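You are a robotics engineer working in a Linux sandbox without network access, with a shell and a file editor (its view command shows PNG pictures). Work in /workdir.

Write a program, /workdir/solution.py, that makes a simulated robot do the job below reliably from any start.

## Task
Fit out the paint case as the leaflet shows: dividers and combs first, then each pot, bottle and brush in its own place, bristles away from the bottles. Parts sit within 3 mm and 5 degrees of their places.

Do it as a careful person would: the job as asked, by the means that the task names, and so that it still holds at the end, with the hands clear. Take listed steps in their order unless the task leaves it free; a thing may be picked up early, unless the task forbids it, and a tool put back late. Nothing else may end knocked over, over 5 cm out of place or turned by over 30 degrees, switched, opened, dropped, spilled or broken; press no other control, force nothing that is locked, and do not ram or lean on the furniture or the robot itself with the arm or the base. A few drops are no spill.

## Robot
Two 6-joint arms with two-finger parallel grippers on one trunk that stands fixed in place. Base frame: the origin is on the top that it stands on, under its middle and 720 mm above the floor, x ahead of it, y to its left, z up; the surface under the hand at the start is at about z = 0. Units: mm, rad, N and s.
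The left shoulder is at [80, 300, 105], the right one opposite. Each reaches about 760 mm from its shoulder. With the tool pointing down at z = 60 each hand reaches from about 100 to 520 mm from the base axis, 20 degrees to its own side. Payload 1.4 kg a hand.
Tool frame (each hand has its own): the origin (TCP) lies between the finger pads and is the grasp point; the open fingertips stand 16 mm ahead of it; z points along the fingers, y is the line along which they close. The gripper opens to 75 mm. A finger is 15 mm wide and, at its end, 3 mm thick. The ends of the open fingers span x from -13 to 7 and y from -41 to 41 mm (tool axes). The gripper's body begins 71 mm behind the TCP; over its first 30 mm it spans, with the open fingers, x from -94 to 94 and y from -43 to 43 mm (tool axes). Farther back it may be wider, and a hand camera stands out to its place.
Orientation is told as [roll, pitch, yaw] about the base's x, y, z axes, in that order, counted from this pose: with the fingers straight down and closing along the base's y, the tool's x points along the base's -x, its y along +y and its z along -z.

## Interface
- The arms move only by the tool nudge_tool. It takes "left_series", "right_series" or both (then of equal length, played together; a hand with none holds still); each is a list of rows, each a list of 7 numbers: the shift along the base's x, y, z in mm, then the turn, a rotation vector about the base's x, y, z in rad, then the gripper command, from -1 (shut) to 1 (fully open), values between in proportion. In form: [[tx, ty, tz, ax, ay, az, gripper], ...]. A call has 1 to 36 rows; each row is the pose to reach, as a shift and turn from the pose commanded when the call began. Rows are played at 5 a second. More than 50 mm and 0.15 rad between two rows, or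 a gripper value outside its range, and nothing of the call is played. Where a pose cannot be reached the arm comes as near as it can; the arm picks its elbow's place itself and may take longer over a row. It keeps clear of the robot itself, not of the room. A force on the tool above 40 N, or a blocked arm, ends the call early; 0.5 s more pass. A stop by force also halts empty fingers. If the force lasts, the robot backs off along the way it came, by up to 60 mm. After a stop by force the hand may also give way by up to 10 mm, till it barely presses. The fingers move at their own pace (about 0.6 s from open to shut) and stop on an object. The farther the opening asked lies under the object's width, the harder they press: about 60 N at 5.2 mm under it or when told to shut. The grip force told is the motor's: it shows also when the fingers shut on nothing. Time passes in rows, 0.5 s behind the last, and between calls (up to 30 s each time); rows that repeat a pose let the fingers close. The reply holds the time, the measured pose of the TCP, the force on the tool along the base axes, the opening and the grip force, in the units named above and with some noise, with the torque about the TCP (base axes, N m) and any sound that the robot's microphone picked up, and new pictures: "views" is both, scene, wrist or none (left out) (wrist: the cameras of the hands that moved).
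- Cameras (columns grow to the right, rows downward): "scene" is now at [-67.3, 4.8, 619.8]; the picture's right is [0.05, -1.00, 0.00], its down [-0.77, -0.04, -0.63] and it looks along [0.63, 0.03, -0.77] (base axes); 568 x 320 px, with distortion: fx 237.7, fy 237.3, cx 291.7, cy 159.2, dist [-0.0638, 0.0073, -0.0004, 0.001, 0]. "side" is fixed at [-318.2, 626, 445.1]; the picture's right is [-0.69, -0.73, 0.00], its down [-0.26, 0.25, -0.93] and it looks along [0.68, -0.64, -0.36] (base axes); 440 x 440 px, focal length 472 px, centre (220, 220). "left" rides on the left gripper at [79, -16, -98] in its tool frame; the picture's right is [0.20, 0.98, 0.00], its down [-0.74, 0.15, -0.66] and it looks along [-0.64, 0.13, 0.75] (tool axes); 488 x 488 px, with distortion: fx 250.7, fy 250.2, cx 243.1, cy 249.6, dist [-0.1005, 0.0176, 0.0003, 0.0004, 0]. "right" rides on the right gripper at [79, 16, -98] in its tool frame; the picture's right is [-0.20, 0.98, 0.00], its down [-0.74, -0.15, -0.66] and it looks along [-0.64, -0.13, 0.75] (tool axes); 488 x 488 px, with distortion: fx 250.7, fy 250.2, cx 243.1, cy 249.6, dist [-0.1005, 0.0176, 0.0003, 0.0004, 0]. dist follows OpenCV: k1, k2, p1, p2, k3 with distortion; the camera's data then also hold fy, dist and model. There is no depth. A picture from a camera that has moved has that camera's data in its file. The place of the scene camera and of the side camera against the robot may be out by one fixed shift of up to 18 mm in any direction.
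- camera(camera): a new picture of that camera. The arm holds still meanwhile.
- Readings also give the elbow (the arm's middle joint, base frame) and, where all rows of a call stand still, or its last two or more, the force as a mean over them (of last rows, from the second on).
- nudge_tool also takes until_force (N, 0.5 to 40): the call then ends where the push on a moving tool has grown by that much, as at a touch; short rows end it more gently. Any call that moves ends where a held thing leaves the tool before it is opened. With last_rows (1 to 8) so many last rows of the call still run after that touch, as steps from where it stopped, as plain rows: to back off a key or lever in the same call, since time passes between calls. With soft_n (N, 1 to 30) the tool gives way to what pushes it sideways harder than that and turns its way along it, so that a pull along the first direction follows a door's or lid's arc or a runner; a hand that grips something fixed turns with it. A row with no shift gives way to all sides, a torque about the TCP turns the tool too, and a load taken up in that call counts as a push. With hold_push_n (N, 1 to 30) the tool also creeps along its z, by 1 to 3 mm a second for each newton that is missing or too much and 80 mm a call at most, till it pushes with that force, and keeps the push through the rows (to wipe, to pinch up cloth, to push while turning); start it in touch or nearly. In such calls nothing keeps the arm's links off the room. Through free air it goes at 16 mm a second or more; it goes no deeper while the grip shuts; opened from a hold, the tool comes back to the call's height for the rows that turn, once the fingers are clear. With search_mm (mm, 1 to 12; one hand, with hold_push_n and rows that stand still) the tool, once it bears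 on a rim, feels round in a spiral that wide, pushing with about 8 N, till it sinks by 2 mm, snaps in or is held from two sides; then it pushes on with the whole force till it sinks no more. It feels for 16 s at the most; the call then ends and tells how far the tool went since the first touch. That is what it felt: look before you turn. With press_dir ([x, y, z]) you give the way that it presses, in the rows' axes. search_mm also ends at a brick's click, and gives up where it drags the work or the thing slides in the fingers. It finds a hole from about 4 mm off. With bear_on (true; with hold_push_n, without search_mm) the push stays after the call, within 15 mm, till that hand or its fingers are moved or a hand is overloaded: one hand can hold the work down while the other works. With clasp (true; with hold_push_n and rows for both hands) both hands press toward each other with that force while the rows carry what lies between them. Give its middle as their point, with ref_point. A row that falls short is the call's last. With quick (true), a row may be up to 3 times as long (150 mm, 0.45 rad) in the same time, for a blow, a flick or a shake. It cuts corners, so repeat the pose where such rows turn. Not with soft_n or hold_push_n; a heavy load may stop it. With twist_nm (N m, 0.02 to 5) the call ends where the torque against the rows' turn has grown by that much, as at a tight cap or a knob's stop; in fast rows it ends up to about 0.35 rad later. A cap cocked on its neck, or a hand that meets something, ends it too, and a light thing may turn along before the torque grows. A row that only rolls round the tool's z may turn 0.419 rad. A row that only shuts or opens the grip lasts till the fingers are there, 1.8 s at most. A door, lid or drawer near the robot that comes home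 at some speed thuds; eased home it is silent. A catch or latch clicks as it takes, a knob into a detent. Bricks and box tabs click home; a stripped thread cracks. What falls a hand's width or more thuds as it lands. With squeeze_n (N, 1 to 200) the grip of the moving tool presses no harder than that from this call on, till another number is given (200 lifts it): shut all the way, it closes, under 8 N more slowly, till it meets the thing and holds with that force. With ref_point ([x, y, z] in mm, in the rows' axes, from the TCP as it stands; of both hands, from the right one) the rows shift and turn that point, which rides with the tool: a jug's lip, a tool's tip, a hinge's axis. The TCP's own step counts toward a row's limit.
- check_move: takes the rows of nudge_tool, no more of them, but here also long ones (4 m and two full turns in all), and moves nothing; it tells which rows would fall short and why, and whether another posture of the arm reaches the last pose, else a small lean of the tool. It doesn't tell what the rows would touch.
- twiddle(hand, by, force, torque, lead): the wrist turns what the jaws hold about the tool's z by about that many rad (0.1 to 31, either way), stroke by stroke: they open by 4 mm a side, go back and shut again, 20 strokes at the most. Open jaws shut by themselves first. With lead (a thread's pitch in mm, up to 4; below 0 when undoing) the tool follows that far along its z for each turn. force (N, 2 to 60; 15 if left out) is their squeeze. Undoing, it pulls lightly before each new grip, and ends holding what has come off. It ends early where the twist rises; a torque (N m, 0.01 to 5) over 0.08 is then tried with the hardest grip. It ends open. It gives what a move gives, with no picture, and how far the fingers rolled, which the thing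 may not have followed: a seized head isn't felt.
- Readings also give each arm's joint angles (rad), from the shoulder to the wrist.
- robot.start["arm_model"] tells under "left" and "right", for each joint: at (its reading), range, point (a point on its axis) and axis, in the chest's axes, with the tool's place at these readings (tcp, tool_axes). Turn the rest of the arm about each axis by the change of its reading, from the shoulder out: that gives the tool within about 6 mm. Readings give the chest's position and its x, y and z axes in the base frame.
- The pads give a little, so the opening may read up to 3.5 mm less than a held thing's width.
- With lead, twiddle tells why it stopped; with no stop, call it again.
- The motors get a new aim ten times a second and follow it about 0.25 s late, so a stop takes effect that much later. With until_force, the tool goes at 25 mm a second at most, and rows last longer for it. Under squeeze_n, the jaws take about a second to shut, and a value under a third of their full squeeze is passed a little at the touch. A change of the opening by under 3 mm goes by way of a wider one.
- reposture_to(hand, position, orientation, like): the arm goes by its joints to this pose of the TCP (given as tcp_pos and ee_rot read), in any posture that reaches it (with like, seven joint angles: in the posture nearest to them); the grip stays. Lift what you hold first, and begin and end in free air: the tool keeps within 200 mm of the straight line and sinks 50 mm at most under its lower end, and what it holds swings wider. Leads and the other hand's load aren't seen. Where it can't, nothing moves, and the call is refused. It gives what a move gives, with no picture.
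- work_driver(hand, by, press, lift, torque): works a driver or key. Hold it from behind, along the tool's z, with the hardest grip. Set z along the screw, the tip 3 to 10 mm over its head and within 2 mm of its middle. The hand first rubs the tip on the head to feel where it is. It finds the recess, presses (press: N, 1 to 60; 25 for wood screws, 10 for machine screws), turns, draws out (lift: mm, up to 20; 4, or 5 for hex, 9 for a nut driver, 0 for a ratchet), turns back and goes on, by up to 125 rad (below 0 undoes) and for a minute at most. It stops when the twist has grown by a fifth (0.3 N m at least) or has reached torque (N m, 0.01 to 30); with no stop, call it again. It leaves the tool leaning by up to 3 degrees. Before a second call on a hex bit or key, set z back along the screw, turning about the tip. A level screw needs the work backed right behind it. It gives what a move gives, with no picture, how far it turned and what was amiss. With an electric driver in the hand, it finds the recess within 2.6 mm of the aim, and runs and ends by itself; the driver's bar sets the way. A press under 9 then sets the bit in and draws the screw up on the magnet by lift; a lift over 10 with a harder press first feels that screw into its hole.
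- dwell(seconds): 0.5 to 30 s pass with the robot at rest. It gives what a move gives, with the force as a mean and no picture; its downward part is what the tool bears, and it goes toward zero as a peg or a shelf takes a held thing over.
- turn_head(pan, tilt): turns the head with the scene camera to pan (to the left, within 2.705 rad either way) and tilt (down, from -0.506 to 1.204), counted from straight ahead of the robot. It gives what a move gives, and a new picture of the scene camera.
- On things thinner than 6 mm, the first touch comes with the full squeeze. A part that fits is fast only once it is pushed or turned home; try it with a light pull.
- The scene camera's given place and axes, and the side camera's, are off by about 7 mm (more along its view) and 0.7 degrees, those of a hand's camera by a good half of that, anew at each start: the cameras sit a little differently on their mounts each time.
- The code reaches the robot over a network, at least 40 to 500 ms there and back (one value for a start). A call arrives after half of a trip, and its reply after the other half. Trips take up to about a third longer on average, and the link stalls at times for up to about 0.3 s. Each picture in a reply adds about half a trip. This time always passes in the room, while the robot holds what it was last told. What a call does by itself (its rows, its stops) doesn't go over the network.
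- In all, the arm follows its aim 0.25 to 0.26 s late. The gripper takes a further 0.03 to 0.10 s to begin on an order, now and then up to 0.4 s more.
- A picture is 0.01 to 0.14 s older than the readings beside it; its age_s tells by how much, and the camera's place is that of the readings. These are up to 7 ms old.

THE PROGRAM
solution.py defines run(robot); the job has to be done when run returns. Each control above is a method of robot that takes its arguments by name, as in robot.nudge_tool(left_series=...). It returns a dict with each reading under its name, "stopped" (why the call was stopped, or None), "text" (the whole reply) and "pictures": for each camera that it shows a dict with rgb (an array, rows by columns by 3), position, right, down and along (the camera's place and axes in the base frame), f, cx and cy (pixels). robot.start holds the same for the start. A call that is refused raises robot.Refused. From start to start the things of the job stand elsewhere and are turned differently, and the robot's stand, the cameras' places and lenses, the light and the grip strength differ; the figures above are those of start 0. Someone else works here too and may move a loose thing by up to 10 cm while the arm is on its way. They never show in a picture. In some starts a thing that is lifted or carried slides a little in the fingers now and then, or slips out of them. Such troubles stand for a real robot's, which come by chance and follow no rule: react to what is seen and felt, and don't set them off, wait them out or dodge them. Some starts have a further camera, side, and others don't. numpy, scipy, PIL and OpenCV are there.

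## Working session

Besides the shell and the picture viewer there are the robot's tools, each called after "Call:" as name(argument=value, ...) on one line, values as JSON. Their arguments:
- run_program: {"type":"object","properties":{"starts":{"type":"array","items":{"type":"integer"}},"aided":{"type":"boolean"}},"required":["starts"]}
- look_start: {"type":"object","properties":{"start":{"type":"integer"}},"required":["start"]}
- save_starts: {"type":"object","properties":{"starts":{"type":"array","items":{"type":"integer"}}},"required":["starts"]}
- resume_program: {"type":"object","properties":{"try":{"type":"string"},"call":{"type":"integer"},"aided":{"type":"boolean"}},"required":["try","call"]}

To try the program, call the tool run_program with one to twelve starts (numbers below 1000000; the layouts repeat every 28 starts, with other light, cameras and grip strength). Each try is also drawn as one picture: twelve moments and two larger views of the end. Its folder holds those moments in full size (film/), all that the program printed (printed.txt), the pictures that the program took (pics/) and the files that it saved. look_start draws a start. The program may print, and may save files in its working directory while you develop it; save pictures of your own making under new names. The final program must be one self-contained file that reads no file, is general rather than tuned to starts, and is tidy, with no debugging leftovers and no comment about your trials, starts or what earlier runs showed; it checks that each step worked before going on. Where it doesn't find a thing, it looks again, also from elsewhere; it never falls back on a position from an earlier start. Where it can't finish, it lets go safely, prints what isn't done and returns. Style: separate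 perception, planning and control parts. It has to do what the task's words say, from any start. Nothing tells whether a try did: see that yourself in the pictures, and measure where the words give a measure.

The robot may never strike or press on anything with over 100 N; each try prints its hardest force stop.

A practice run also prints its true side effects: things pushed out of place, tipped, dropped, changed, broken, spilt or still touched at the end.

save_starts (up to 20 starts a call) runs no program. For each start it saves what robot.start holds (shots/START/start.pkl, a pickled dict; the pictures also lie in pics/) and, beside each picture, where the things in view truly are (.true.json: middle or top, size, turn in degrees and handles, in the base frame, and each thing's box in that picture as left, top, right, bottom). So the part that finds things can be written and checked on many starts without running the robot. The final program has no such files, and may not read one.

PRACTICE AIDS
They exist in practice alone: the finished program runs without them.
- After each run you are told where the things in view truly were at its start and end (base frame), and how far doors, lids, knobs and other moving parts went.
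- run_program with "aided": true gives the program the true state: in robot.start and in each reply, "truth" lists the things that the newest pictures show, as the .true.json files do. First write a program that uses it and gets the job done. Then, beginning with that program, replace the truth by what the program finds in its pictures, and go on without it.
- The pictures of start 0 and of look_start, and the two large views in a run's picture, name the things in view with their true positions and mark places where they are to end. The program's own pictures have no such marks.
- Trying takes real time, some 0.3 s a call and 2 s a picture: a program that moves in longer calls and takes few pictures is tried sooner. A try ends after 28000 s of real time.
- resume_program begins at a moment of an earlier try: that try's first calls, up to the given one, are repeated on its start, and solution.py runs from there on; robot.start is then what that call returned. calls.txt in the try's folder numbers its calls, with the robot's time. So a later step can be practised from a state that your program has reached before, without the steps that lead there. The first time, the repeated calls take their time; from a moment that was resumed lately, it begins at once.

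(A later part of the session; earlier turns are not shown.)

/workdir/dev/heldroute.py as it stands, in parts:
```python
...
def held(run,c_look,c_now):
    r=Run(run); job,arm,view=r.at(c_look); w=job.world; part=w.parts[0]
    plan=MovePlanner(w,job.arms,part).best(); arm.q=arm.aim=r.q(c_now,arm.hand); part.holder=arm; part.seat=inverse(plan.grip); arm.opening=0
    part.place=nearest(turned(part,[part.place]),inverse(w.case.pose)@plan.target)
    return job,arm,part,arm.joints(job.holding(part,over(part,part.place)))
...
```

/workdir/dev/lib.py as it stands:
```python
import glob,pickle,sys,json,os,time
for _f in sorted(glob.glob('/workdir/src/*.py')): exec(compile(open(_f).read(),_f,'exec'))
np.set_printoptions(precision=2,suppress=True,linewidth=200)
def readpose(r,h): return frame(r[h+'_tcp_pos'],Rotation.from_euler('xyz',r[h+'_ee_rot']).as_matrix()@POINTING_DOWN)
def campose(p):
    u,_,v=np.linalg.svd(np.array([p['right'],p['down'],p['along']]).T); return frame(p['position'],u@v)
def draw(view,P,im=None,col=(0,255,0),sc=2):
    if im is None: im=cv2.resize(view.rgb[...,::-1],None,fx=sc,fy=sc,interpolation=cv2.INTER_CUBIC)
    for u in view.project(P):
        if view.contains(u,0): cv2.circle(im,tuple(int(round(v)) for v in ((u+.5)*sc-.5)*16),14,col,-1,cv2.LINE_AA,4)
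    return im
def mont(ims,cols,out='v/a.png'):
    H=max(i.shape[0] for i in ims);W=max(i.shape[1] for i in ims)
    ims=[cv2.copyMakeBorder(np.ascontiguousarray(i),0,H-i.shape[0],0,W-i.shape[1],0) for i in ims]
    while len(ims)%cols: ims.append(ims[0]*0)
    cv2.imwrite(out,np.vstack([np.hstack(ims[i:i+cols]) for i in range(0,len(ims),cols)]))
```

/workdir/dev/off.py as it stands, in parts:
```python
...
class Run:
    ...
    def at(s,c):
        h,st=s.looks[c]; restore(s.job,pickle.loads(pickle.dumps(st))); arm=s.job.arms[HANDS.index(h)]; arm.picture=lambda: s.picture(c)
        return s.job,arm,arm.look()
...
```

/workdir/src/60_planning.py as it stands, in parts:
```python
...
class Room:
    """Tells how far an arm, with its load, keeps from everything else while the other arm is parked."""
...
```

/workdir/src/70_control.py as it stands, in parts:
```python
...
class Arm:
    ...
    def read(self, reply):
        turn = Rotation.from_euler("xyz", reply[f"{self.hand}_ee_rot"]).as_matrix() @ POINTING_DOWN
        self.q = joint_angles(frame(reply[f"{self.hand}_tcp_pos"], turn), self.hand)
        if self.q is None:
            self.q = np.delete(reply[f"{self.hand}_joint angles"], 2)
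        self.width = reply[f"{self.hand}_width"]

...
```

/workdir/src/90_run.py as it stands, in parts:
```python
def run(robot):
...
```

```bash
cd /workdir; cat src/70* src/90*; cat dev/hooks.py dev/e2.py dev/build.sh
```

```text
# =============================================================================
# Control: one arm
# =============================================================================

class Trouble(Exception):
    """A step didn't work out."""


def camera_pose(picture):
    u, _, v = np.linalg.svd(np.array([picture["right"], picture["down"], picture["along"]]).T)
    return frame(picture["position"], u @ v)


SHAKE = np.array([12, 28, 24, 20, 20, 16]) / 1000
FADING = (1, -0.85, 0.7, -0.55, 0.4, -0.2, 0)


class Arm:
    """Moves by joint angles. Its joints are soft springs with friction.

    A fading shake frees them from the friction, and an aim beyond a contact gives a known force.
    """

    known = sure = True  # as the holder of a part

    def __init__(self, robot, hand):
        self.robot, self.hand, self.other = robot, hand, None
        self.calibration, self.base = Calibration(hand), apply(MIRROR[hand], ARM_BASE)
        self.read(robot.start)
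        self.aim, self.opening = self.q, FULL_OPENING
        self.sag = np.zeros(6)  # aim less reading, in free air and without friction
        self.snags = []  # postures in which something went wrong

    def read(self, reply):
        turn = Rotation.from_euler("xyz", reply[f"{self.hand}_ee_rot"]).as_matrix() @ POINTING_DOWN
        self.q = joint_angles(frame(reply[f"{self.hand}_tcp_pos"], turn), self.hand)
        if self.q is None:
            self.q = np.delete(reply[f"{self.hand}_joint angles"], 2)
        self.width = reply[f"{self.hand}_width"]

    @property
    def pose(self):
        return self.calibration.tool(self.q)

    def joints(self, tool):
        q = self.calibration.joints(tool)
        if joint_margin(q) < 0.01:
            raise Trouble(f"the {self.hand} arm can't reach")
        return q

    def series(self, aims):
        """The rows that lead through aims, as an argument of the robot's calls."""
        here, grip = forward(self.aim, self.hand), 2 * self.opening / FULL_OPENING - 1
        return {f"{self.hand}_series": [[*difference(here, forward(q, self.hand)).tolist(), grip] for q in aims]}

    def play(self, aims):
        while len(aims):
            here = forward(self.aim, self.hand)
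            turns = [norm(difference(here, forward(q, self.hand))[3:]) for q in aims[:36]]
            count = min(len(turns), 1 + np.argmax(np.r_[turns, np.inf] > 1.2))
            try:
                reply = self.robot.nudge_tool(**self.series(aims[:count]))
            except self.robot.Refused as refusal:
                raise Trouble(f"a move of the {self.hand} arm was refused: {refusal}") from refusal
            self.read(reply)
            self.aim, aims = aims[count - 1], aims[count:]
            if reply["stopped"] or "out of reach" in reply["text"]:
                self.aim = self.q + self.sag
                raise Trouble(f"the {self.hand} arm was stopped: {reply['stopped'] or 'out of reach'}")

    def admits(self, tool):
        """Asks the robot whether the tool can go straight to a pose and shake there, clear of the body."""
        aims = self.line([tool], 12)
        aims = np.vstack([aims, aims[-1] + np.outer((1.5, -1.5), self.swing(aims[-1]))])
        return "fall short" not in self.robot.check_move(**self.series(aims))["text"]

    def swing(self, aim):
        """A shake of all the joints that moves the fingertips as little as can be."""
        swings = grid(*[(-1, 1)] * 6) * SHAKE
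        return swings[np.argmin(norm(swings @ jacobian(aim, self.hand, 25 * Z)[:3].T))]

    def travel(self, route):
        """Goes through postures in free air."""
        corners = [self.aim, *(q + self.sag for q in route)]
        aims = [q for a, b in zip(corners, corners[1:]) for q in steps_between(a, b, self.hand, 44, 0.135)]
        aims = np.array([self.aim, *aims, aims[-1], aims[-1]])
        self.play([*(aims[:-2] + 2 * aims[1:-1] + aims[2:]) / 4])
        for _ in range(3):
            if np.abs(route[-1] - self.q).max() < 0.06:
                return
            self.play([self.aim] * 2)
        raise Trouble(f"the {self.hand} arm fell short")

    def line(self, tools, pace):
        """Aims that lead straight through poses, by pace mm a row."""
        corners = [forward(q, self.hand) for q in (self.aim, *(self.joints(tool) + self.sag for tool in tools))]
        aims = []
        for start, end in zip(corners, corners[1:]):
            motion = difference(start, end)
            count = int(max(norm(motion[:3]), 80 * norm(motion[3:])) / pace) + 1
            aims += [joint_angles(between(start, end, (k + 1) / count), self.hand) for k in range(count)]
        if any(q is None for q in aims):
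            raise Trouble(f"the {self.hand} arm can't reach")
        return np.array(aims)

    def glide(self, *tools, pace=10.0, shake=False):
        """Goes straight through poses, with each aim ahead of its joint by the friction."""
        aims = self.line(tools, pace)
        leads = JOINT_PLAY * np.clip(np.diff(aims, axis=0, prepend=[self.aim]) / 0.003, -1, 1)
        ending = aims[-1] + np.outer(FADING, self.swing(aims[-1])) if shake else aims[-1:] + leads[-1]
        self.play([*(aims + leads), *ending])

    def settle(self, *tools, within=(2, 2, 4), tries=3):
        """Brings the tool to a pose in free air, by way of others, and shakes it till it is within (x, y, z) of it."""
        for count in range(tries):
            self.glide(*tools, shake=True)
            tools, miss = tools[-1:], difference(tools[-1], self.pose)
            if norm(miss * (1, 1, 0.5, 50, 50, 50)) > 10:
                raise Trouble(f"something is in the {self.hand} hand's way")
            self.sag = self.sag + (self.aim - self.q - self.sag) / (count + 1.5)
            if norm(miss[:3] / within) < 1:
                break

    def work(self, *tools, pace=4.0, strength=0.7):
        """Goes straight through poses while shaking gently, so that a part in touch slides and doesn't jam."""
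        aims = self.line(tools, pace)
        aims = np.vstack([aims, np.tile(aims[-1], (len(FADING) - 1, 1))])
        shares = np.r_[(-1.0) ** np.arange(len(aims) - len(FADING), 0, -1), FADING]
        self.play(aims + strength * np.outer(shares, self.swing(aims[-1])))

    def lower(self, tool, most=8):
        """Goes down to a pose, and beyond it till something bears the load."""
        for depth in range(2, most + 1, 3):
            self.work(raised(tool, -depth))
            if self.pose[2, 3] - tool[2, 3] > 1.3 - depth:
                break

    def back_off(self, distance):
        """Draws the hand back along its fingers, or else up, as far as the arm can."""
        for goal in (backed_off(self.pose, distance), raised(self.pose, distance), raised(self.pose, distance / 2)):
            if joint_margin(self.calibration.joints(goal)) > 0.02:
                self.glide(goal, pace=12)
                return

    def open_to(self, opening):
        self.opening = opening
        self.play([self.aim] * 2)

    def picture(self):
        """A picture from the hand, once the links have stopped swaying."""
        self.read(self.robot.dwell(seconds=0.5))
        return self.robot.camera(camera=self.hand)["pictures"][self.hand]

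    def look(self):
        picture = self.picture()
        return View(picture, self.pose @ self.calibration.mount, [(gripper_shape(self.width), self.pose)])


def run(robot):
    job = Job(robot)
    try:
        job.prepare()
        job.work()
    except (Trouble, robot.Refused) as trouble:
        print(f"Giving up: {trouble}.")
    job.finish()


# ---------------------------------------------------------------- development hooks
import pickle, time, traceback, os
np.set_printoptions(precision=2, suppress=True, linewidth=220)
LOGF = open('log.txt', 'w') if not globals().get('OFFLINE') else None
CALLS = [0]; REPLIES = []; T0 = time.time(); JOB = [None]
DEG = np.array([1, 1, 1, 57.3, 57.3, 57.3])
def note(*a):
    print(CALLS[0], *['%.2f' % x if isinstance(x, float) else x for x in a], file=LOGF, flush=True)
class Spy:
    def __init__(s, robot): s._r = robot; s.start = robot.start; s.Refused = robot.Refused; s._keep('start', {}, robot.start)
    def _keep(s, name, kw, r):
        r = dict(r); r['pictures'] = {k: {a: b for a, b in p.items() if a != 'rgb'} for k, p in r.get('pictures', {}).items()}
        REPLIES.append((CALLS[0], name, kw, r))
    def __getattr__(s, name):
        def call(**kw):
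            t = time.time(); r = getattr(s._r, name)(**kw); CALLS[0] += 1; r['wall'] = time.time() - t; s._keep(name, kw, r)
            if r.get('stopped') or 'out of reach' in r['text'] or 'sound' in r['text'].lower(): note('!!', name, r.get('stopped'), [l for l in r['text'].split('\n') if 'reach' in l or 'sound' in l.lower()])
            return r
        return call
def state_of(job):
    ident = lambda h: None if h is None else getattr(h, 'name', None) or h.hand
    plain = lambda o, skip: {k: v for k, v in vars(o).items() if k not in skip}
    return dict(call=CALLS[0], area=job.world.area, nextdoor=[P for _, P in job.world.bounds[2:]], things={t.name: (ident(t.holder), plain(t, ('holder', 'origin', 'shape', 'symmetries', 'bulk', 'places', 'grips', 'mouth', 'width', 'kind', 'round', 'rest', 'turns'))) for t in job.world.things},
                arms={a.hand: (plain(a, ('robot', 'other', 'calibration')), dict(vars(a.calibration))) for a in job.arms})
def checkpoint(tag=''):
    pickle.dump(state_of(JOB[0]), open('state_%d.pkl' % CALLS[0], 'wb')); note('checkpoint', tag, 'wall %.0f' % (time.time() - T0))
    if tag.startswith('done') or tag == 'prepared': dump()
def restore(job, st):
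    if isinstance(st, str): st = pickle.load(open(st, 'rb'))
    by = {t.name: t for t in job.world.things} | {a.hand: a for a in job.arms}
    for n, (h, v) in st['things'].items():
        if n in by: vars(by[n]).update(v); by[n].holder = by.get(h)
    for h, (v, c) in st['arms'].items(): vars(by[h]).update(v); vars(by[h].calibration).update(c)
    for p in job.world.parts:
        if p.place is None: p.place = p.places[0]
    CALLS[0] = st['call']
    job.world.area = st.get('area', AREA); job.world.bounds = job.world.bounds[:2] + [(NEXT_DOOR, P) for P in st.get('nextdoor', ())]
    for p in job.world.parts:
        if p.holder in job.arms: p.origin = None, SAME
LOOKS = []
_look = Arm.look
def look(self, *a, **k):
    v = _look(self, *a, **k); LOOKS.append(pickle.loads(pickle.dumps((CALLS[0], self.hand, state_of(JOB[0]))))); return v
Arm.look = look
FITS = []
_locate = locate
def locate(view, shape, pose, doubt, tint=1.0):
    t = time.process_time(); s = _locate(view, shape, pose, doubt, tint)
    if view.size[0] == view.size[1]:
        names = [t.name for t in JOB[0].world.things if t.shape is (shape.members[0][0] if isinstance(shape, Group) else shape)]
        note('  locate', names[:1], 'none' if s.pose is None else 'e%.2f c%.2f s%.2f sh%.2f' % (s.edges, s.colour, s.score, s.shown),
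             '' if s.pose is None else difference(np.eye(4), inverse(pose) @ s.pose) * DEG, '%.1fs' % (time.process_time() - t))
    if s.pose is not None: FITS.append((CALLS[0], s.score, view.project(apply(s.pose, visible_edges(view, shape, s.pose)[0])).astype(np.float32)))
    return s
def dump():
    pickle.dump(dict(replies=REPLIES, looks=LOOKS, fits=FITS), open('log.pkl', 'wb'))
def begin(robot, state=None):
    job = JOB[0] = Job(Spy(robot))
    if state: restore(job, '/workdir/runs/' + state)
    return job
def run(robot):
    job = begin(robot)
    try:
        job.prepare(); checkpoint('prepared')
        job.work()
    except Exception: traceback.print_exc()
    dump()
    job.finish()
    dump(); print('calls', CALLS[0], 'wall %.0f' % (time.time() - T0))
#!/bin/bash
# dev/build.sh [experiment file]; without one: the final program
cd /workdir
if [ -z "$1" ]; then cat src/*.py | grep -vE '^\s*(note|checkpoint)\(' > solution.py; else cat src/*.py dev/hooks.py "$1" > solution.py; fi
python -c "compile(open('/workdir/solution.py').read(),'s','exec')" && wc -l solution.py
```

```bash
cd /workdir; cat src/80*
```

```text
# =============================================================================
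# The job
# =============================================================================

# How well the poses of things are known: deviations along and about their own axes.
ROUGHLY = (10, 10, 3, 0.01, 0.01, 0.08)
IN_HAND = (6, 0.3, 7, 0.005, 0.12, 0.006)
IN_SLOT = (3, 1, 1, 0.08, 0.01, 0.02)
IN_PLACE = (2, 2, 3, 0.03, 0.03, 0.02)
NEAR_PLACE = (6, 6, 10, 0.12, 0.08, 0.08)
SEATED = (2.5, 2.5, 0.25, 0.002, 0.002, 0.006)
ATTEMPTS = 7
GOOD, TOLERABLE = 1.5, 2.2  # mm from the place; a degree of tilt counts as 0.7 mm


def nearest(poses, pose):
    return min(poses, key=lambda other: norm(difference(other, pose) * (1, 1, 1, 100, 100, 100)))


def misfit(error):
    return max(norm(error[:3]), 0.7 * np.degrees(norm(error[3:])))


class Job:
    def __init__(self, robot):
        self.robot, self.world = robot, World()
        self.arms = [Arm(robot, hand) for hand in HANDS]
        self.arms[0].other, self.arms[1].other = self.arms[::-1]

    # ---- getting about

    def load_of(self, arm):
        return next(iter(self.world.contents(arm)), None)

    def move(self, arm, q):
        """Takes an arm to a posture by a clear way. Only one arm is out over the table at a time."""
        if q is not PARKED:
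            self.park(arm.other)
        load = self.load_of(arm)
        route = plan_route(Room(self.world, arm, arm.opening, load, load and load.seat), q)
        if route is None:
            raise Trouble(f"there is no clear way for the {arm.hand} arm")
        arm.travel(route)

    def park(self, arm):
        if norm(arm.q - PARKED) < 0.2:
            return
        if self.world.case.known:
            self.move(arm, PARKED)
        else:
            arm.travel([np.r_[q, TUCKED[1:]] for q in (arm.q[0], -1.6)] + [PARKED])

    def withdraw(self, arm):
        """Takes a hand, with what it still holds, up and out of the work."""
        load = self.load_of(arm)
        if load and arm.width < load.width - 3.6:
            self.note_drop(load)
        elif load:
            height = RIM + 15 - apply(load.pose, load.bulk)[:, 2].min()
            if height > 0:
                arm.work(raised(arm.pose, height), pace=6)
        if not self.load_of(arm) and arm.pose[2, 3] < 110:
            arm.open_to(max(arm.opening, 20))
            arm.back_off(LOOK_BACK)

    def note_drop(self, part):
        """A part that has left the fingers is likeliest in its place, where it came from, or under the hand."""
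        print(f"The {part.name} slipped out of the fingers.")
        below = levelled(part.pose, part.rest)
        for holder, seat in ((self.world.case, part.place), part.origin, (None, below)):
            part.holder, part.seat, part.sure = holder, seat, False
            if norm(difference(part.pose, below)[:2]) < 25:
                break

    # ---- getting to know the table and the arms

    def survey(self):
        """Looks for the missing things with the head's camera, with the arms out of its sight."""
        for arm in self.arms:
            self.park(arm)
        for pan, tilt in ((0, 1.0), (0.5, 0.95), (-0.5, 0.95)):
            if self.world.missing():
                picture = self.robot.turn_head(pan=pan, tilt=tilt)["pictures"]["scene"]
                view = View(picture, camera_pose(picture))
                for shape in (TRUNK, *(arm_shape(arm.q, arm.hand) for arm in self.arms)):
                    view.cover(shape, SAME)
                self.world.survey(view)

    def views_of(self, points, count, distance=220):
        """Views of some points from well above, from the free hand that is best placed."""
        arms = [arm for arm in self.arms if not self.load_of(arm)]
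        arm = min(arms, key=lambda arm: abs(norm(points.mean(0) - arm.base) - 300) + 20 * min(1, -arm.q[0]))
        for q in viewpoints(self.world, arm, points, count, distance):
            arm.opening = FULL_OPENING
            self.move(arm, q)
            yield arm.look()

    def sweep(self):
        """Looks for the missing things with the hands' cameras, patch by patch."""
        right, left = self.world.area[1]
        for y in sorted(np.arange(right + 120, left, 190), key=abs):
            for x in (150, 400):
                if self.world.missing():
                    for view in self.views_of(grid(*(np.linspace(*about(middle, 200), 4) for middle in (x, y)), [10]), 1):
                        self.world.survey(view, close=True)

    def calibrate(self, arm, doubt):
        world, case = self.world, self.world.case
        for _ in range(3):
            shots, sightings = [], []
            for q in viewpoints(world, arm, apply(case.pose, CASE.edge_points[::20]), 6, 230):
                self.move(arm, q)
                shots.append((arm.picture(), arm.q))
            arm.calibration.mount = mount = fit_mount([picture for picture, _ in shots], FULL_OPENING, arm.hand)
            for picture, q in shots:
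                tool = arm.calibration.tool(q)
                view = View(picture, tool @ mount, [(gripper_shape(FULL_OPENING), tool)])
                sighting = locate(view, CASE, case.pose, (20, 20, 15, 0.05, 0.05, 0.05))
                if sighting.edges > 0.7:
                    sightings.append((q, inverse(view.pose) @ sighting.pose))
            while len(sightings) >= 4:
                pose, misfits = arm.calibration.learn(sightings, case.pose, doubt)
                note("calibrated", arm.hand, len(sightings), misfits, arm.calibration.offsets * 57, difference(case.pose, pose)[[0, 1, 5]])
                if misfits.max() < 5:
                    world.correct(pose)
                    case.sure = True
                    return
                del sightings[misfits.argmax()]
            self.park(arm)
            arm.calibration, doubt = Calibration(arm.hand), (15, 15, 0.02)
            case.seat = None
            self.survey()
            if not case.known:
                break
        raise Trouble(f"the {arm.hand} hand's camera doesn't find the case")

    def prepare(self):
        """Finds the case, learns the arms' errors on it, and sees all other things from close by."""
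        world = self.world
        for search in (self.survey, self.survey, self.sweep):
            if not world.case.known:
                search()
        if not world.case.known:
            raise Trouble("the case is nowhere to be seen")
        if not world.leaflet.known:
            world.leaflet.put(planar(*world.case.pose[:2, 3]) @ planar(115, -30))
        first, second = self.arms if world.case.pose[1, 3] > 0 else self.arms[::-1]
        self.calibrate(second, (15, 15, 0.02))
        self.calibrate(first, (2, 2, 0.005))
        checkpoint("calibrated")
        others = [thing for thing in world.standing() if thing not in (world.case, world.leaflet)]
        for thing in sorted(others, key=lambda thing: norm(thing.pose[:3, 3] - first.base) if thing.known else np.inf):
            try:
                self.find(thing)
            except Trouble as trouble:
                print(f"For now, {trouble}.")

    # ---- looking

    def sight(self, view, thing, doubt, widely=False):
        """Finds a thing that stands on the table, with what it holds, in a view from a hand."""
        world = self.world
        shape, fixed = world.assembly(thing), view.blinds
        view.blinds = fixed + world.solids(other for other in world.things
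                                           if thing in (other, other.holder) or not (other.holder or other).sure)
        sighting = locate(view, shape, levelled(thing.pose, thing.rest), doubt)
        if widely or not convincing(sighting):
            area = [about(middle, 300) for middle in thing.pose[:2, 3]]
            sighting = best_of([sighting, hunt(view, shape, thing.rest, thing.turns, area)])
        view.blinds = fixed
        if convincing(sighting):
            thing.put(nearest(turned(thing, [sighting.pose]), thing.pose))
        return convincing(sighting)

    def locate_held(self, view, part, pose, doubt):
        """The sighting of a part in its holder."""
        fixed, holder = view.blinds, part.holder
        view.blinds = fixed + [(self.world.assembly(holder, part), holder.pose)]
        sighting = locate(view, part.shape, pose, doubt)
        view.blinds = fixed
        return sighting

    def sight_held_by(self, view, part):
        """Finds a part in its holder, whose pose the view has just shown."""
        for doubt in (IN_PLACE if part.holder is self.world.case else IN_SLOT, NEAR_PLACE):
            sighting = self.locate_held(view, part, part.pose, doubt)
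            if convincing(sighting):
                part.put(sighting.pose, part.holder)
                return True
        return False

    def sight_in_hand(self, view, part):
        """Finds the part between the fingers, where it may have slid. The colours behind it would mislead."""
        sighting = locate(view, part.shape, part.pose, IN_HAND, tint=0)
        if sighting.pose is not None and misfit(difference(part.pose, sighting.pose)) > 4:
            again = [locate(view, part.shape, pose, IN_HAND, tint=0) for pose in (part.pose, sighting.pose)]
            sighting = max([sighting, *again], key=lambda sighting: sighting.edges)
        if sighting.edges > 0.6:
            part.put(sighting.pose, part.holder)
        return sighting.edges > 0.6

    def look_over(self, thing):
        """Looks from well above for a thing near where it should be."""
        world = self.world
        corners = np.vstack(world.assembly(thing).corner_sets)
        for view in self.views_of(apply(thing.pose, corners[thinned(len(corners), 40)]), 3):
            held = thing.holder and self.sight(view, thing.holder, ROUGHLY) and self.sight_held_by(view, thing)
            if held or self.sight(view, thing, ROUGHLY, widely=True):
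                if thing is world.brush_rack:
                    world.sort_brushes(view)
                thing.sure = True
                return True
        return False

    def find(self, thing):
        """Makes sure of a thing: looks for it near where it should be, and then all over the table."""
        before, thing.sure = (thing.holder, thing.seat), False
        if thing.known and self.look_over(thing):
            return
        for search in (self.survey, self.survey, self.sweep):
            self.world.forget(thing)
            search()
            if thing.known and self.look_over(thing):
                return
        thing.holder, thing.seat = before
        self.world.decoys.clear()
        raise Trouble(f"the {thing.name} is nowhere to be seen")

    # ---- picking up and setting down

    def face(self, part):
        """Brings a hand before the part and sees it from there. Gives the plan for its move."""
        world = self.world
        for _ in range(8):
            for thing in (part.holder, part):
                if thing and not thing.sure:
                    self.find(thing)
            base = part.holder or part
            plan = MovePlanner(world, self.arms, part).best()
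            note("plan", part.name, plan.arm and plan.arm.hand, plan.cost, plan.relay, plan.arm and difference(SAME, plan.grip @ frame(rotation=POINTING_DOWN)))
            if plan.arm is None:
                base.sure = False
                raise Trouble(f"the {part.name} is out of reach")
            arm = plan.arm
            arm.opening = part.width + 2 * FINGER_GAP
            self.move(arm, arm.joints(backed_off(plan.source @ plan.grip, LOOK_BACK)))
            view = arm.look()
            if not self.sight(view, base, ROUGHLY):
                base.sure = False
            elif part.holder and not self.sight_held_by(view, part):
                part.sure = False
            else:
                source = nearest(turned(part, [part.pose]), plan.source)
                if norm(difference(source, plan.source) * (1, 1, 1, 50, 50, 50)) < 14:
                    if arm.admits(source @ plan.grip):
                        return plan._replace(source=source)
                    note("not admitted", arm.q)
                    arm.snags.append(arm.q)
        raise Trouble(f"the {part.name} can't be made out")

    def pick(self, part):
        plan = self.face(part)
        arm, tool = plan.arm, plan.source @ plan.grip
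        if apply(tool, FINGER_BULK[1])[:, 2].min() - apply(part.pose, part.bulk)[:, 2].min() < 2.5 and not part.holder:
            arm.settle(backed_off(tool, 45), raised(tool, 6))
            arm.lower(tool)
        else:
            arm.settle(backed_off(tool, 45), tool)
        note("at grip", difference(tool, arm.pose) * DEG)
        arm.open_to(0)
        note("width", arm.width, difference(tool, arm.pose) * DEG)
        if not -3.6 < arm.width - part.width < 2:
            arm.open_to(max(part.width, arm.width) + 2 * FINGER_GAP)
            raise Trouble(f"the {part.name} wasn't gripped")
        seat = inverse(arm.pose) @ plan.source
        part.origin, part.grip = (part.holder, part.seat), plan.grip
        part.holder, part.seat = arm, frame(seat[:3, 3] - (apply(seat, plan.grip[:3, 3]) @ Y) * Y, plan.grip[:3, :3].T)
        if not plan.relay:
            part.place = nearest(turned(part, [part.place]), inverse(self.world.case.pose) @ plan.target)
        arm.glide(raised(arm.pose, LIFT))
        return plan

    def let_go(self, part, pose, holder):
        arm = part.holder
        arm.open_to(part.width + 2 * 5)
        part.put(pose, holder)
        arm.back_off(LOOK_BACK)

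    def set_down(self, part, pose):
        """Stands a held part on the table."""
        if pose is None:
            raise Trouble(f"there is no room to set the {part.name} down")
        arm = part.holder
        self.move(arm, arm.joints(raised(pose @ inverse(part.seat), LIFT)))
        self.sight_in_hand(arm.look(), part)
        tool = pose @ inverse(part.seat)
        arm.settle(raised(tool, 8), within=(4, 4, 4))
        arm.lower(tool, most=17)
        self.let_go(part, levelled(part.pose, part.rest), None)

    # ---- fitting

    def holding(self, part, pose):
        """The tool's pose that gives the held part a pose in the case."""
        return self.world.case.pose @ pose @ inverse(part.seat)

    def line_up(self, part):
        """Holds the part over its place, and sees both in one picture."""
        arm, case, height = part.holder, self.world.case, 0
        for _ in range(4):
            hover = raised(over(part, part.place), height)
            expected = self.holding(part, hover)
            self.move(arm, arm.joints(expected))
            view = arm.look()
            in_hand, case.sure = self.sight_in_hand(view, part), self.sight(view, case, ROUGHLY)
            if not (in_hand and case.sure):
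                height = 30 - height
            elif norm(difference(expected, self.holding(part, hover))[:3]) < 10:
                return
        raise Trouble(f"the {part.name} can't be lined up with its place")

    def follow(self, part):
        """Sees whether a long part has turned in the fingers, as it does without force where an end is blocked."""
        view, case, seat = part.holder.look(), self.world.case, part.seat
        view.blinds.append((CASE, case.pose))
        if self.sight_in_hand(view, part) and norm(rotvec(part.seat @ inverse(seat))) < 0.02:
            part.seat = seat

    def insert(self, part):
        arm, case = part.holder, self.world.case
        first, *steps = way_in(part, part.place, side_of(arm, case.pose @ part.place))
        start, aside = first.poses[0], planar(*part.trim)
        arm.settle(*(self.holding(part, aside @ pose) for pose in (raised(start, 10), start)), within=(1.3, 1.3, 3), tries=4)
        note("  over", apply(inverse(case.pose) @ part.pose, first.mark) - apply(start, first.mark))
        for step in steps:
            goal = step.poses[-1]
            for shift in (SAME, *step.shifts):
                poses = step.poses if shift is SAME else (start, *step.poses)
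                arm.work(*(self.holding(part, shift @ aside @ pose) for pose in poses))
                if part.kind == "long":
                    self.follow(part)
                miss = apply(inverse(case.pose) @ part.pose, step.mark) - apply(goal, step.mark)
                note("  step", [s is step for s in steps].index(True), miss, "slack", step.slack, difference(case.pose @ goal, part.pose)[3:] * 57)
                if miss[2] < step.slack:
                    start, aside = goal, between(SAME, shift, 0.6) @ aside
                    break
            else:
                raise Trouble(f"the {part.name} doesn't go in")
        home = self.holding(part, planar(*part.trim) @ part.place if part.loose else aside @ part.place)
        if part.loose:
            arm.settle(raised(home, 1.2), within=(0.9, 1.1, 3) if part.round else (4, 0.7, 3.5), tries=7)
        else:
            arm.lower(home)
        height = arm.pose[2, 3] - home[2, 3]
        note("  home", height, difference(case.pose @ part.place, part.pose) * DEG)
        if height > 6:
            raise Trouble(f"the {part.name} sticks")

    # ---- checking

    def measure(self, view, part):
        """The motion from a part's place to where a view of the case shows it, or None."""
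        case = self.world.case
        if not self.sight_held_by(view, part):
            return None
        middle = frame(part.shape.middle)
        error = difference(part.place @ middle, part.seat @ middle)
        if part.loose and abs(error[2]) < 4 and misfit(error) < 7:
            seated = self.locate_held(view, part, case.pose @ part.place, SEATED)
            if seated.edges > 0.5:
                error = difference(part.place @ middle, inverse(case.pose) @ seated.pose @ middle)
        note("  measured", part.name, error * DEG)
        return error

    def view_from_aside(self, arm):
        """A view from a hand that has just let go, from beside where it stands."""
        room, aside = Room(self.world, arm, arm.opening), np.sign(CAMERA_MOUNT[arm.hand][1, 3])
        for shift in (45 * aside, -75 * aside):
            q = arm.calibration.joints(arm.pose @ frame((0, shift, -10)))
            if strain(q) < np.inf and room.at(q) > 12:
                self.move(arm, q)
                break
        return arm.look()

    def inspect(self, part, views=()):
        """Sees whether a part sits in its place. While that is in doubt, more views are taken."""
        case, errors = self.world.case, []
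        part.fitted = False
        for view in itertools.chain(views, self.views_of(apply(case.pose @ part.place, part.bulk), 3, 170)):
            error = self.measure(view, part) if self.sight(view, case, ROUGHLY) else None
            if error is not None:
                errors.append(error)
                if misfit(np.median(errors, 0)) < GOOD or len(errors) == 3:
                    break
        if not errors:
            part.sure = False
            raise Trouble(f"the {part.name} doesn't show in its place")
        error = np.median(errors, 0)
        note("inspected", part.name, error * DEG)
        if misfit(error) > TOLERABLE:
            if part.loose and misfit(error) < 6:
                part.trim = np.clip(part.trim - 0.4 * error[:2] * (part.round, 1), -3, 3)
            raise Trouble(f"the {part.name} isn't in its place")
        part.seat, part.fitted = part.place, True

    def review(self):
        """Looks over the whole case, and once more at each part that may have been disturbed."""
        case = self.world.case
        errors = {part: [] for part in self.world.parts if part.fitted and part.loose}
        for view in self.views_of(apply(case.pose, CASE.edge_points[::20]), 2, 200):
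            for part in errors if self.sight(view, case, ROUGHLY) else ():
                error, part.seat = self.measure(view, part), part.place
                errors[part] += [] if error is None else [error]
        return [part for part, seen in errors.items() if not seen or misfit(np.mean(seen, 0)) > TOLERABLE]

    # ---- the order of work

    def reconsider(self, part):
        """Chooses anew how to stand at the place of a held part; where no stance will do, sets the part down."""
        arm = part.holder
        target = MovePlanner(self.world, [arm], part).fitting(arm, part.grip)[1]
        if target is None:
            self.set_down(part, plan_setting_down(self.world, part))
        else:
            part.place = inverse(self.world.case.pose) @ target

    def attempt(self, part):
        """One try at fitting a part, from wherever it is."""
        world = self.world
        if not world.case.sure:
            self.find(world.case)
        if part.holder is world.case and part.fitted:
            return self.inspect(part)
        if part.holder in self.arms:
            self.reconsider(part)
        for _ in range(3):
            if part.holder not in self.arms:
                places = world.free_places(part)
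                part.place = nearest(places, part.place) if part.holder is world.case else places[0]
                plan = self.pick(part)
                if plan.relay:
                    self.set_down(part, plan.target)
        arm = part.holder
        if arm not in self.arms:
            raise Trouble(f"the {part.name} can't be brought within reach of its place")
        self.line_up(part)
        checkpoint("lined up " + part.name)
        self.insert(part)
        self.let_go(part, world.case.pose @ part.place, world.case)
        self.inspect(part, [self.view_from_aside(arm)])

    def recover(self, regrip):
        """Clears up after a failed try: the hands come out of the work, and may set down what they hold."""
        for arm in self.arms:
            self.withdraw(arm)
        for part in self.world.parts:
            if part.holder in self.arms and regrip:
                self.set_down(part, plan_setting_down(self.world, part))

    def fit(self, part):
        """Fits a part, in several tries if need be. Some of the later ones begin with a new grip."""
        for count in range(ATTEMPTS):
            try:
                if count:
                    self.recover(regrip=count in (3, 5))
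                self.attempt(part)
                break
            except Trouble as trouble:
                print(f"Try {count + 1}: {trouble}.")
                note("TROUBLE", part.name, trouble)
                for arm in self.arms if part.holder is not self.world.case else ():
                    arm.snags.append(arm.q)
        else:
            part.fitted = False
            self.recover(regrip=True)
        for arm in self.arms:
            arm.snags.clear()
        checkpoint("done " + part.name)

    def work(self):
        """Goes through the leaflet's steps. A step is only begun when the one before is complete."""
        for kinds in (["long"], ["short", "comb"], ["pot", "bottle", "brush"]):
            parts = [part for part in self.world.parts if part.kind in kinds]
            for part in parts * 2:
                if not part.fitted:
                    self.fit(part)
            if not all(part.fitted for part in parts):
                return
        for part in self.review():
            self.fit(part)

    def finish(self):
        """Sets down what is still held, takes the hands clear, and tells how things stand."""
        for step in (lambda: self.recover(regrip=True), *(lambda arm=arm: self.park(arm) for arm in self.arms)):
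            try:
                step()
            except Trouble as trouble:
                print(f"At the end, {trouble}.")
        undone = [part.name for part in self.world.parts if not part.fitted]
        print(f"Not done: {', '.join(undone)}." if undone else "The paint case is fitted out.")
```

```bash
cd /workdir; cp -r src src_bak4; cat dev/heldroute.py dev/off.py dev/sub.py dev/plans.py dev/multi.py; ls runs | tail -14; grep -n "TROUBLE" runs/027_start*/log.txt | awk -F: '{print $1, $3}' | cut -c10-140 | head -90
```

```text
exec(open('dev/off.py').read())
def held(run,c_look,c_now):
    r=Run(run); job,arm,view=r.at(c_look); w=job.world; part=w.parts[0]
    plan=MovePlanner(w,job.arms,part).best(); arm.q=arm.aim=r.q(c_now,arm.hand); part.holder=arm; part.seat=inverse(plan.grip); arm.opening=0
    part.place=nearest(turned(part,[part.place]),inverse(w.case.pose)@plan.target)
    return job,arm,part,arm.joints(job.holding(part,over(part,part.place)))
if __name__=='__main__':
  for run,a,b in (('027_start16',105,109),('027_start19',108,112),('027_start26',118,122)):
    job,arm,part,goal=held(run,a,b); room=Room(job.world,arm,0,part,part.seat); start=arm.q
    print(run,start,goal,culprit(room,start),culprit(room,goal)); t=time.time(); [room.at(goal) for _ in range(100)]; print((time.time()-t)*10,'ms')
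    sh=np.eye(6)[1]
    for lift in (0,0.12,0.25,0.4):
        route=[start,start-lift*sh,goal-lift*sh,goal]; P=[q for a,b in zip(route,route[1:]) for q in steps_between(a,b,arm.hand,20,0.08)]
        k=np.argmin([room.at(q) for q in P]); print('  ',lift,k,len(P),culprit(room,P[k]))
# offline replay helpers
exec(open('dev/lib.py').read())
OFFLINE=True; exec(open('dev/hooks.py').read()); locate=_locate; Arm.look=_look
def note(*a): pass
class Dummy:
    Refused=Exception
    def __init__(s,start): s.start=start
class Run:
    def __init__(s,name):
        s.dir=sorted(glob.glob('/workdir/runs/'+name+'*'),key=len)[0] if not os.path.isdir('/workdir/runs/'+name) else '/workdir/runs/'+name
        s.L=pickle.load(open(s.dir+'/log.pkl','rb')); s.R={c:r for c,n,k,r in s.L['replies']}; s.K={c:(n,k) for c,n,k,r in s.L['replies']}
        s.shots=[c for c,n,kw,r in s.L['replies'] if r['pictures'] and n!='start']
        s.files=sorted((f for f in glob.glob(s.dir+'/pics/*.png') if not f.split('/')[-1].startswith('000_')),key=lambda f:int(f.split('/')[-1].split('_')[0]))[-len(s.shots):]
        s.looks={c:(h,st) for c,h,st in s.L['looks']}
        s.job=Job(Dummy(pickle.load(open('/workdir/shots/0/start.pkl','rb')))); JOB[0]=s.job
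    def picture(s,c):
        p=dict(next(iter(s.R[c]['pictures'].values()))); p['rgb']=np.ascontiguousarray(cv2.imread(s.files[s.shots.index(c)])[...,::-1]); return p
    def at(s,c):
        h,st=s.looks[c]; restore(s.job,pickle.loads(pickle.dumps(st))); arm=s.job.arms[HANDS.index(h)]; arm.picture=lambda: s.picture(c)
        return s.job,arm,arm.look()
    def q(s,c,h):
        while h+'_tcp_pos' not in s.R[c]: c-=1
        return joint_angles(readpose(s.R[c],h),h)
def state(run,tag):
    "the job at the checkpoint with that tag"
    d='/workdir/runs/'+run
    c=[l.split()[0] for l in open(d+'/log.txt') if 'checkpoint '+tag in l][-1]
    job=Job(Dummy(pickle.load(open('/workdir/shots/0/start.pkl','rb')))); JOB[0]=job; restore(job,d+'/state_%s.pkl'%c); return job
def named(job,n): return next(t for t in job.world.things if t.name==n)
def culprit(room,q):
    joints = chain(q, room.arm.hand)[1]
    links = np.vstack([np.linspace(joints[2], joints[3], 5), joints[4]])
    points = np.vstack([apply(room.arm.calibration.tool(q), room.points), links]); radii = np.r_[room.radii, [42.0] * len(links)]
    out=[((points[:,2]-radii).min(),'table',int((points[:,2]-radii).argmin()))]
    names={id(t.shape):t.name for t in JOB[0].world.things}|{id(TRUNK):'trunk',id(WALL):'wall'}
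    for shape,back,middle,own in room.solids:
        d=shape.distance(apply(back,points))-radii
        if own: d=d[:-len(links)]
        out.append((d.min(),names.get(id(shape),'own shoulder' if own else 'other arm'),int(d.argmin())))
    d,n,i=min(out); return '%.1f %s %s'%(d,n,'cam' if i<4 else 'link' if i>=len(room.points) else room.points[i].round())
def sub(p,a,b):
    import glob
    p=glob.glob('/workdir/src/'+p+'*')[0]
    s=open(p).read(); assert s.count(a)==1,(p,a,s.count(a)); open(p,'w').write(s.replace(a,b))
def cut(p,a,b,new):
    "replace from the start of a up to the start of b"
    import glob
    p=glob.glob('/workdir/src/'+p+'*')[0]
    s=open(p).read(); assert s.count(a)==1,(p,a,s.count(a)); i=s.index(a); j=len(s) if b is None else s.index(b,i+1); open(p,'w').write(s[:i]+new+s[j:])
# plans all moves offline from the 'prepared' state of runs
exec(open('dev/off.py').read())
for run in sys.argv[1:]:
    try: job=state(run,'prepared')
    except Exception as e: print(run,'none'); continue
    w=job.world; out=[]; t=time.time()
    for part in w.parts:
        if not part.known: out.append(part.name[:3]+' ?'); continue
        part.place=w.free_places(part)[0]; p=MovePlanner(w,job.arms,part).best()
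        if p.arm is None: out.append(part.name+' NONE')
        elif p.cost>1.6 or p.relay or part.kind=='bottle':
            q=p.arm.calibration.joints(p.source@p.grip)
            out.append('%s %s%.1f%s b%.0f'%(part.name,p.arm.hand[0],p.cost,'R'*p.relay,Room(w,p.arm,50).from_body(q)))
        part.put(w.case.pose@part.place,w.case)
    print(run,'%.0fs'%(time.time()-t),'; '.join(out),flush=True)
# python dev/multi.py scale cols run:call[:x:y:w][p] ...
import sys,subprocess,cv2,numpy as np
ims=[]
for a in sys.argv[3:]:
    run,c=a.split(':',1); subprocess.run(['python','dev/show.py',run,sys.argv[1],'1',c]); im=cv2.imread('v/a.png'); cv2.putText(im,run,(60,16),0,.5,(0,0,255),1); ims.append(im)
cols=int(sys.argv[2]); H=max(i.shape[0] for i in ims);W=max(i.shape[1] for i in ims)
ims=[cv2.copyMakeBorder(i,0,H-i.shape[0],0,W-i.shape[1],0) for i in ims]
while len(ims)%cols: ims.append(ims[0]*0)
cv2.imwrite('/workdir/v/a.png',np.vstack([np.hstack(ims[i:i+cols]) for i in range(0,len(ims),cols)]))
026_start0
026_start13
027_start16
027_start17
027_start18
027_start19
027_start20
027_start21
027_start22
027_start23
027_start24
027_start25
027_start26
027_start27
start16/log.txt 109 TROUBLE long divider there is no clear way for the left arm
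start16/log.txt 110 TROUBLE long divider there is no clear way for the left arm
start16/log.txt 111 TROUBLE long divider there is no clear way for the left arm
start16/log.txt 112 TROUBLE long divider there is no room to set the long divider down
start16/log.txt 113 TROUBLE long divider there is no clear way for the left arm
start16/log.txt 114 TROUBLE long divider there is no room to set the long divider down
start16/log.txt 115 TROUBLE long divider there is no clear way for the left arm
start17/log.txt 408 TROUBLE green pot the green pot isn't in its place
start17/log.txt 610 TROUBLE red brush the red brush isn't in its place
start18/log.txt 300 TROUBLE red pot the red pot isn't in its place
start18/log.txt 311 TROUBLE red pot the left arm was stopped
start18/log.txt 429 TROUBLE blue pot the left arm was stopped
start18/log.txt 505 TROUBLE blue pot the blue pot is nowhere to be seen
start18/log.txt 579 TROUBLE blue pot the blue pot is nowhere to be seen
start18/log.txt 658 TROUBLE blue pot the blue pot is nowhere to be seen
start18/log.txt 737 TROUBLE blue pot the blue pot is nowhere to be seen
start18/log.txt 822 TROUBLE blue pot the blue pot is nowhere to be seen
start18/log.txt 905 TROUBLE blue pot the blue pot is nowhere to be seen
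start18/log.txt 928 TROUBLE purple pot the purple pot can't be lined up with its place
start18/log.txt 1112 TROUBLE red brush the red brush isn't in its place
start18/log.txt 1112 TROUBLE red brush the red brush is out of reach
start18/log.txt 1115 TROUBLE red brush the red brush is out of reach
start18/log.txt 1118 TROUBLE red brush the red brush is out of reach
start18/log.txt 1121 TROUBLE red brush the red brush is out of reach
start18/log.txt 1124 TROUBLE red brush the red brush is out of reach
start18/log.txt 1127 TROUBLE red brush the red brush is out of reach
start18/log.txt 1210 TROUBLE blue pot the blue pot is nowhere to be seen
start18/log.txt 1289 TROUBLE blue pot the blue pot is nowhere to be seen
start18/log.txt 1369 TROUBLE blue pot the blue pot is nowhere to be seen
start18/log.txt 1456 TROUBLE blue pot the blue pot is nowhere to be seen
start18/log.txt 1541 TROUBLE blue pot the blue pot is nowhere to be seen
start18/log.txt 1622 TROUBLE blue pot the blue pot is nowhere to be seen
start18/log.txt 1705 TROUBLE blue pot the blue pot is nowhere to be seen
start19/log.txt 112 TROUBLE long divider there is no clear way for the left arm
start19/log.txt 113 TROUBLE long divider there is no clear way for the left arm
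start19/log.txt 114 TROUBLE long divider there is no clear way for the left arm
start19/log.txt 115 TROUBLE long divider there is no room to set the long divider down
start19/log.txt 116 TROUBLE long divider there is no clear way for the left arm
start19/log.txt 117 TROUBLE long divider there is no room to set the long divider down
start19/log.txt 118 TROUBLE long divider there is no clear way for the left arm
start20/log.txt 317 TROUBLE orange pot the left arm was stopped
start20/log.txt 389 TROUBLE orange pot the orange pot is nowhere to be seen
start20/log.txt 462 TROUBLE orange pot the orange pot is nowhere to be seen
start20/log.txt 539 TROUBLE orange pot the orange pot is nowhere to be seen
start20/log.txt 614 TROUBLE orange pot the orange pot is nowhere to be seen
start20/log.txt 686 TROUBLE orange pot the orange pot is nowhere to be seen
start20/log.txt 776 TROUBLE orange pot the orange pot is nowhere to be seen
start20/log.txt 922 TROUBLE oil bottle the oil bottle is out of reach
start20/log.txt 926 TROUBLE oil bottle the oil bottle is out of reach
start20/log.txt 931 TROUBLE oil bottle the oil bottle is out of reach
start20/log.txt 934 TROUBLE oil bottle the oil bottle is out of reach
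start20/log.txt 1149 TROUBLE orange pot the orange pot is nowhere to be seen
start20/log.txt 1217 TROUBLE orange pot the orange pot is nowhere to be seen
start20/log.txt 1288 TROUBLE orange pot the orange pot is nowhere to be seen
start20/log.txt 1356 TROUBLE orange pot the orange pot is nowhere to be seen
start20/log.txt 1434 TROUBLE orange pot the orange pot is nowhere to be seen
start20/log.txt 1500 TROUBLE orange pot the orange pot is nowhere to be seen
start20/log.txt 1567 TROUBLE orange pot the orange pot is nowhere to be seen
start21/log.txt 441 TROUBLE purple pot the purple pot isn't in its place
start22/log.txt 366 TROUBLE green pot the green pot isn't in its place
start23/log.txt 147 TROUBLE long divider the long divider doesn't go in
start23/log.txt 162 TROUBLE long divider the long divider sticks
start23/log.txt 370 TROUBLE comb 2 the comb 2 is out of reach
start23/log.txt 424 TROUBLE red pot the red pot isn't in its place
start23/log.txt 456 TROUBLE red pot the red pot isn't in its place
start23/log.txt 589 TROUBLE blue pot the right arm was stopped
start23/log.txt 658 TROUBLE blue pot the blue pot is nowhere to be seen
start23/log.txt 723 TROUBLE blue pot the blue pot is nowhere to be seen
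start23/log.txt 794 TROUBLE blue pot the blue pot is nowhere to be seen
start23/log.txt 866 TROUBLE blue pot the blue pot is nowhere to be seen
start23/log.txt 937 TROUBLE blue pot the blue pot is nowhere to be seen
start23/log.txt 1006 TROUBLE blue pot the blue pot is nowhere to be seen
start23/log.txt 1019 TROUBLE purple pot something is in the right hand's way
start23/log.txt 1032 TROUBLE purple pot the purple pot can't be lined up with its place
start23/log.txt 1055 TROUBLE purple pot the purple pot can't be lined up with its place
start23/log.txt 1078 TROUBLE purple pot something is in the right hand's way
start23/log.txt 1091 TROUBLE purple pot the purple pot can't be lined up with its place
start23/log.txt 1114 TROUBLE purple pot something is in the right hand's way
start23/log.txt 1120 TROUBLE purple pot something is in the right hand's way
start23/log.txt 1216 TROUBLE black brush the black brush isn't in its place
start23/log.txt 1281 TROUBLE green brush there is no clear way for the right arm
start23/log.txt 1414 TROUBLE purple pot the purple pot is nowhere to be seen
start23/log.txt 1488 TROUBLE purple pot the purple pot is nowhere to be seen
start23/log.txt 1555 TROUBLE purple pot the purple pot is nowhere to be seen
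start23/log.txt 1620 TROUBLE purple pot the purple pot is nowhere to be seen
start23/log.txt 1686 TROUBLE purple pot the purple pot is nowhere to be seen
start23/log.txt 1755 TROUBLE purple pot the purple pot is nowhere to be seen
start23/log.txt 1824 TROUBLE purple pot the purple pot is nowhere to be seen
start24/log.txt 278 TROUBLE comb 2 the comb 2 doesn't go in
start24/log.txt 293 TROUBLE comb 2 the comb 2 doesn't go in
```

```bash
cd /workdir; export OMP_NUM_THREADS=1 OPENBLAS_NUM_THREADS=1; cat dev/lib.py | head -30; cat > /tmp/t.py <<'E'
exec(open('dev/heldroute.py').read().split("if __name__")[0])
import cProfile,pstats
job,arm,part,goal=held('027_start16',105,109); room=Room(job.world,arm,0,part,part.seat)
print(len(room.points),[(s[0].planes.shape[:2],round(s[0].radius)) for s in room.solids])
cProfile.run('[room.at(q) for q in np.linspace(arm.q,goal,200)]','/tmp/p'); pstats.Stats('/tmp/p').sort_stats('tottime').print_stats(8)
E
python /tmp/t.py; python dev/heldroute.py
```

```text
import glob,pickle,sys,json,os,time
for _f in sorted(glob.glob('/workdir/src/*.py')): exec(compile(open(_f).read(),_f,'exec'))
np.set_printoptions(precision=2,suppress=True,linewidth=200)
def readpose(r,h): return frame(r[h+'_tcp_pos'],Rotation.from_euler('xyz',r[h+'_ee_rot']).as_matrix()@POINTING_DOWN)
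def campose(p):
    u,_,v=np.linalg.svd(np.array([p['right'],p['down'],p['along']]).T); return frame(p['position'],u@v)
def draw(view,P,im=None,col=(0,255,0),sc=2):
    if im is None: im=cv2.resize(view.rgb[...,::-1],None,fx=sc,fy=sc,interpolation=cv2.INTER_CUBIC)
    for u in view.project(P):
        if view.contains(u,0): cv2.circle(im,tuple(int(round(v)) for v in ((u+.5)*sc-.5)*16),14,col,-1,cv2.LINE_AA,4)
    return im
def mont(ims,cols,out='v/a.png'):
    H=max(i.shape[0] for i in ims);W=max(i.shape[1] for i in ims)
    ims=[cv2.copyMakeBorder(np.ascontiguousarray(i),0,H-i.shape[0],0,W-i.shape[1],0) for i in ims]
    while len(ims)%cols: ims.append(ims[0]*0)
    cv2.imwrite(out,np.vstack([np.hstack(ims[i:i+cols]) for i in range(0,len(ims),cols)]))
1042 [((22, 6), 175), ((1, 6), 269), ((7, 6), 90), ((3, 6), 35), ((13, 6), 85), ((3, 6), 37), ((3, 6), 37), ((3, 6), 37), ((3, 6), 37), ((3, 6), 37), ((6, 6), 51), ((6, 6), 51), ((2, 50), 38), ((2, 50), 38), ((2, 50), 38), ((2, 50), 38), ((2, 50), 38), ((2, 50), 38), ((2, 50), 43), ((2, 50), 43), ((2, 50), 95), ((2, 50), 95), ((2, 50), 95), ((2, 50), 95), ((6, 26), 505), ((1, 6), 1013), ((1, 6), 364), ((1, 14), 104), ((1, 14), 136), ((5, 32), 325)]
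Tue Dec 22 01:31:49 2026    /tmp/p

         108274 function calls in 1.415 seconds

   Ordered by: internal time
   List reduced from 60 to 8 due to restriction <8>

   ncalls  tottime  percall  cumtime  percall filename:lineno(function)
    15182    0.356    0.000    0.356    0.000 {method 'reduce' of 'numpy.ufunc' objects}
      927    0.333    0.000    0.451    0.000 /workdir/src/20_shapes.py:30(distance)
      200    0.282    0.001    1.412    0.007 /workdir/src/60_planning.py:32(at)
     1527    0.071    0.000    0.072    0.000 /workdir/src/10_geometry.py:57(apply)
      400    0.069    0.000    0.220    0.001 /workdir/src/10_geometry.py:128(chain)
     6000    0.056    0.000    0.276    0.000 /workdir/src/10_geometry.py:84(norm)
     1600    0.042    0.000    0.042    0.000 {Rodrigues}


027_start16 [ 1.16  0.12  1.97  1.11  1.52 -0.44] [0.27 0.4  1.45 1.35 1.54 1.89] 15.5 stand [96.  1. 28.] 30.0 case [206.  -3.  28.]
6.672682762145996 ms
   0 7 43 0.6 own shoulder [206.   2.  -2.]
   0.12 8 46 4.4 own shoulder [206.   2.  -2.]
   0.25 10 50 7.8 own shoulder [206.   2.  -2.]
   0.4 12 54 10.4 own shoulder [206.   2.  -2.]
027_start19 [ 1.24  0.02  2.11  1.15  1.62 -0.39] [-0.2   0.35  1.54  1.25  1.37  1.32] 16.3 stand [43.  2. 37.] 30.0 case [-76.   3.  13.]
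5.012109279632568 ms
   0 9 42 -27.9 trunk [197.   2.  68.]
   0.12 9 44 -20.9 trunk [197.  -3.  68.]
   0.25 13 49 -17.2 own shoulder [193.   2.  37.]
   0.4 14 52 -17.1 own shoulder [193.   2.  37.]
027_start26 [ 1.13 -0.    2.08  0.93  1.46 -0.66] [ 0.7   0.56  1.19  1.29  1.45 -0.85] 15.0 stand [115.   1.  11.] 30.0 case [-67.   3.  38.]
7.250909805297852 ms
   0 2 14 -2.6 case [203.   1.  -2.]
   0.12 2 17 2.7 case [208.   2.  -3.]
   0.25 3 21 9.8 case [208.   2.  -3.]
   0.4 3 26 9.4 case [208.   2.  -3.]
```

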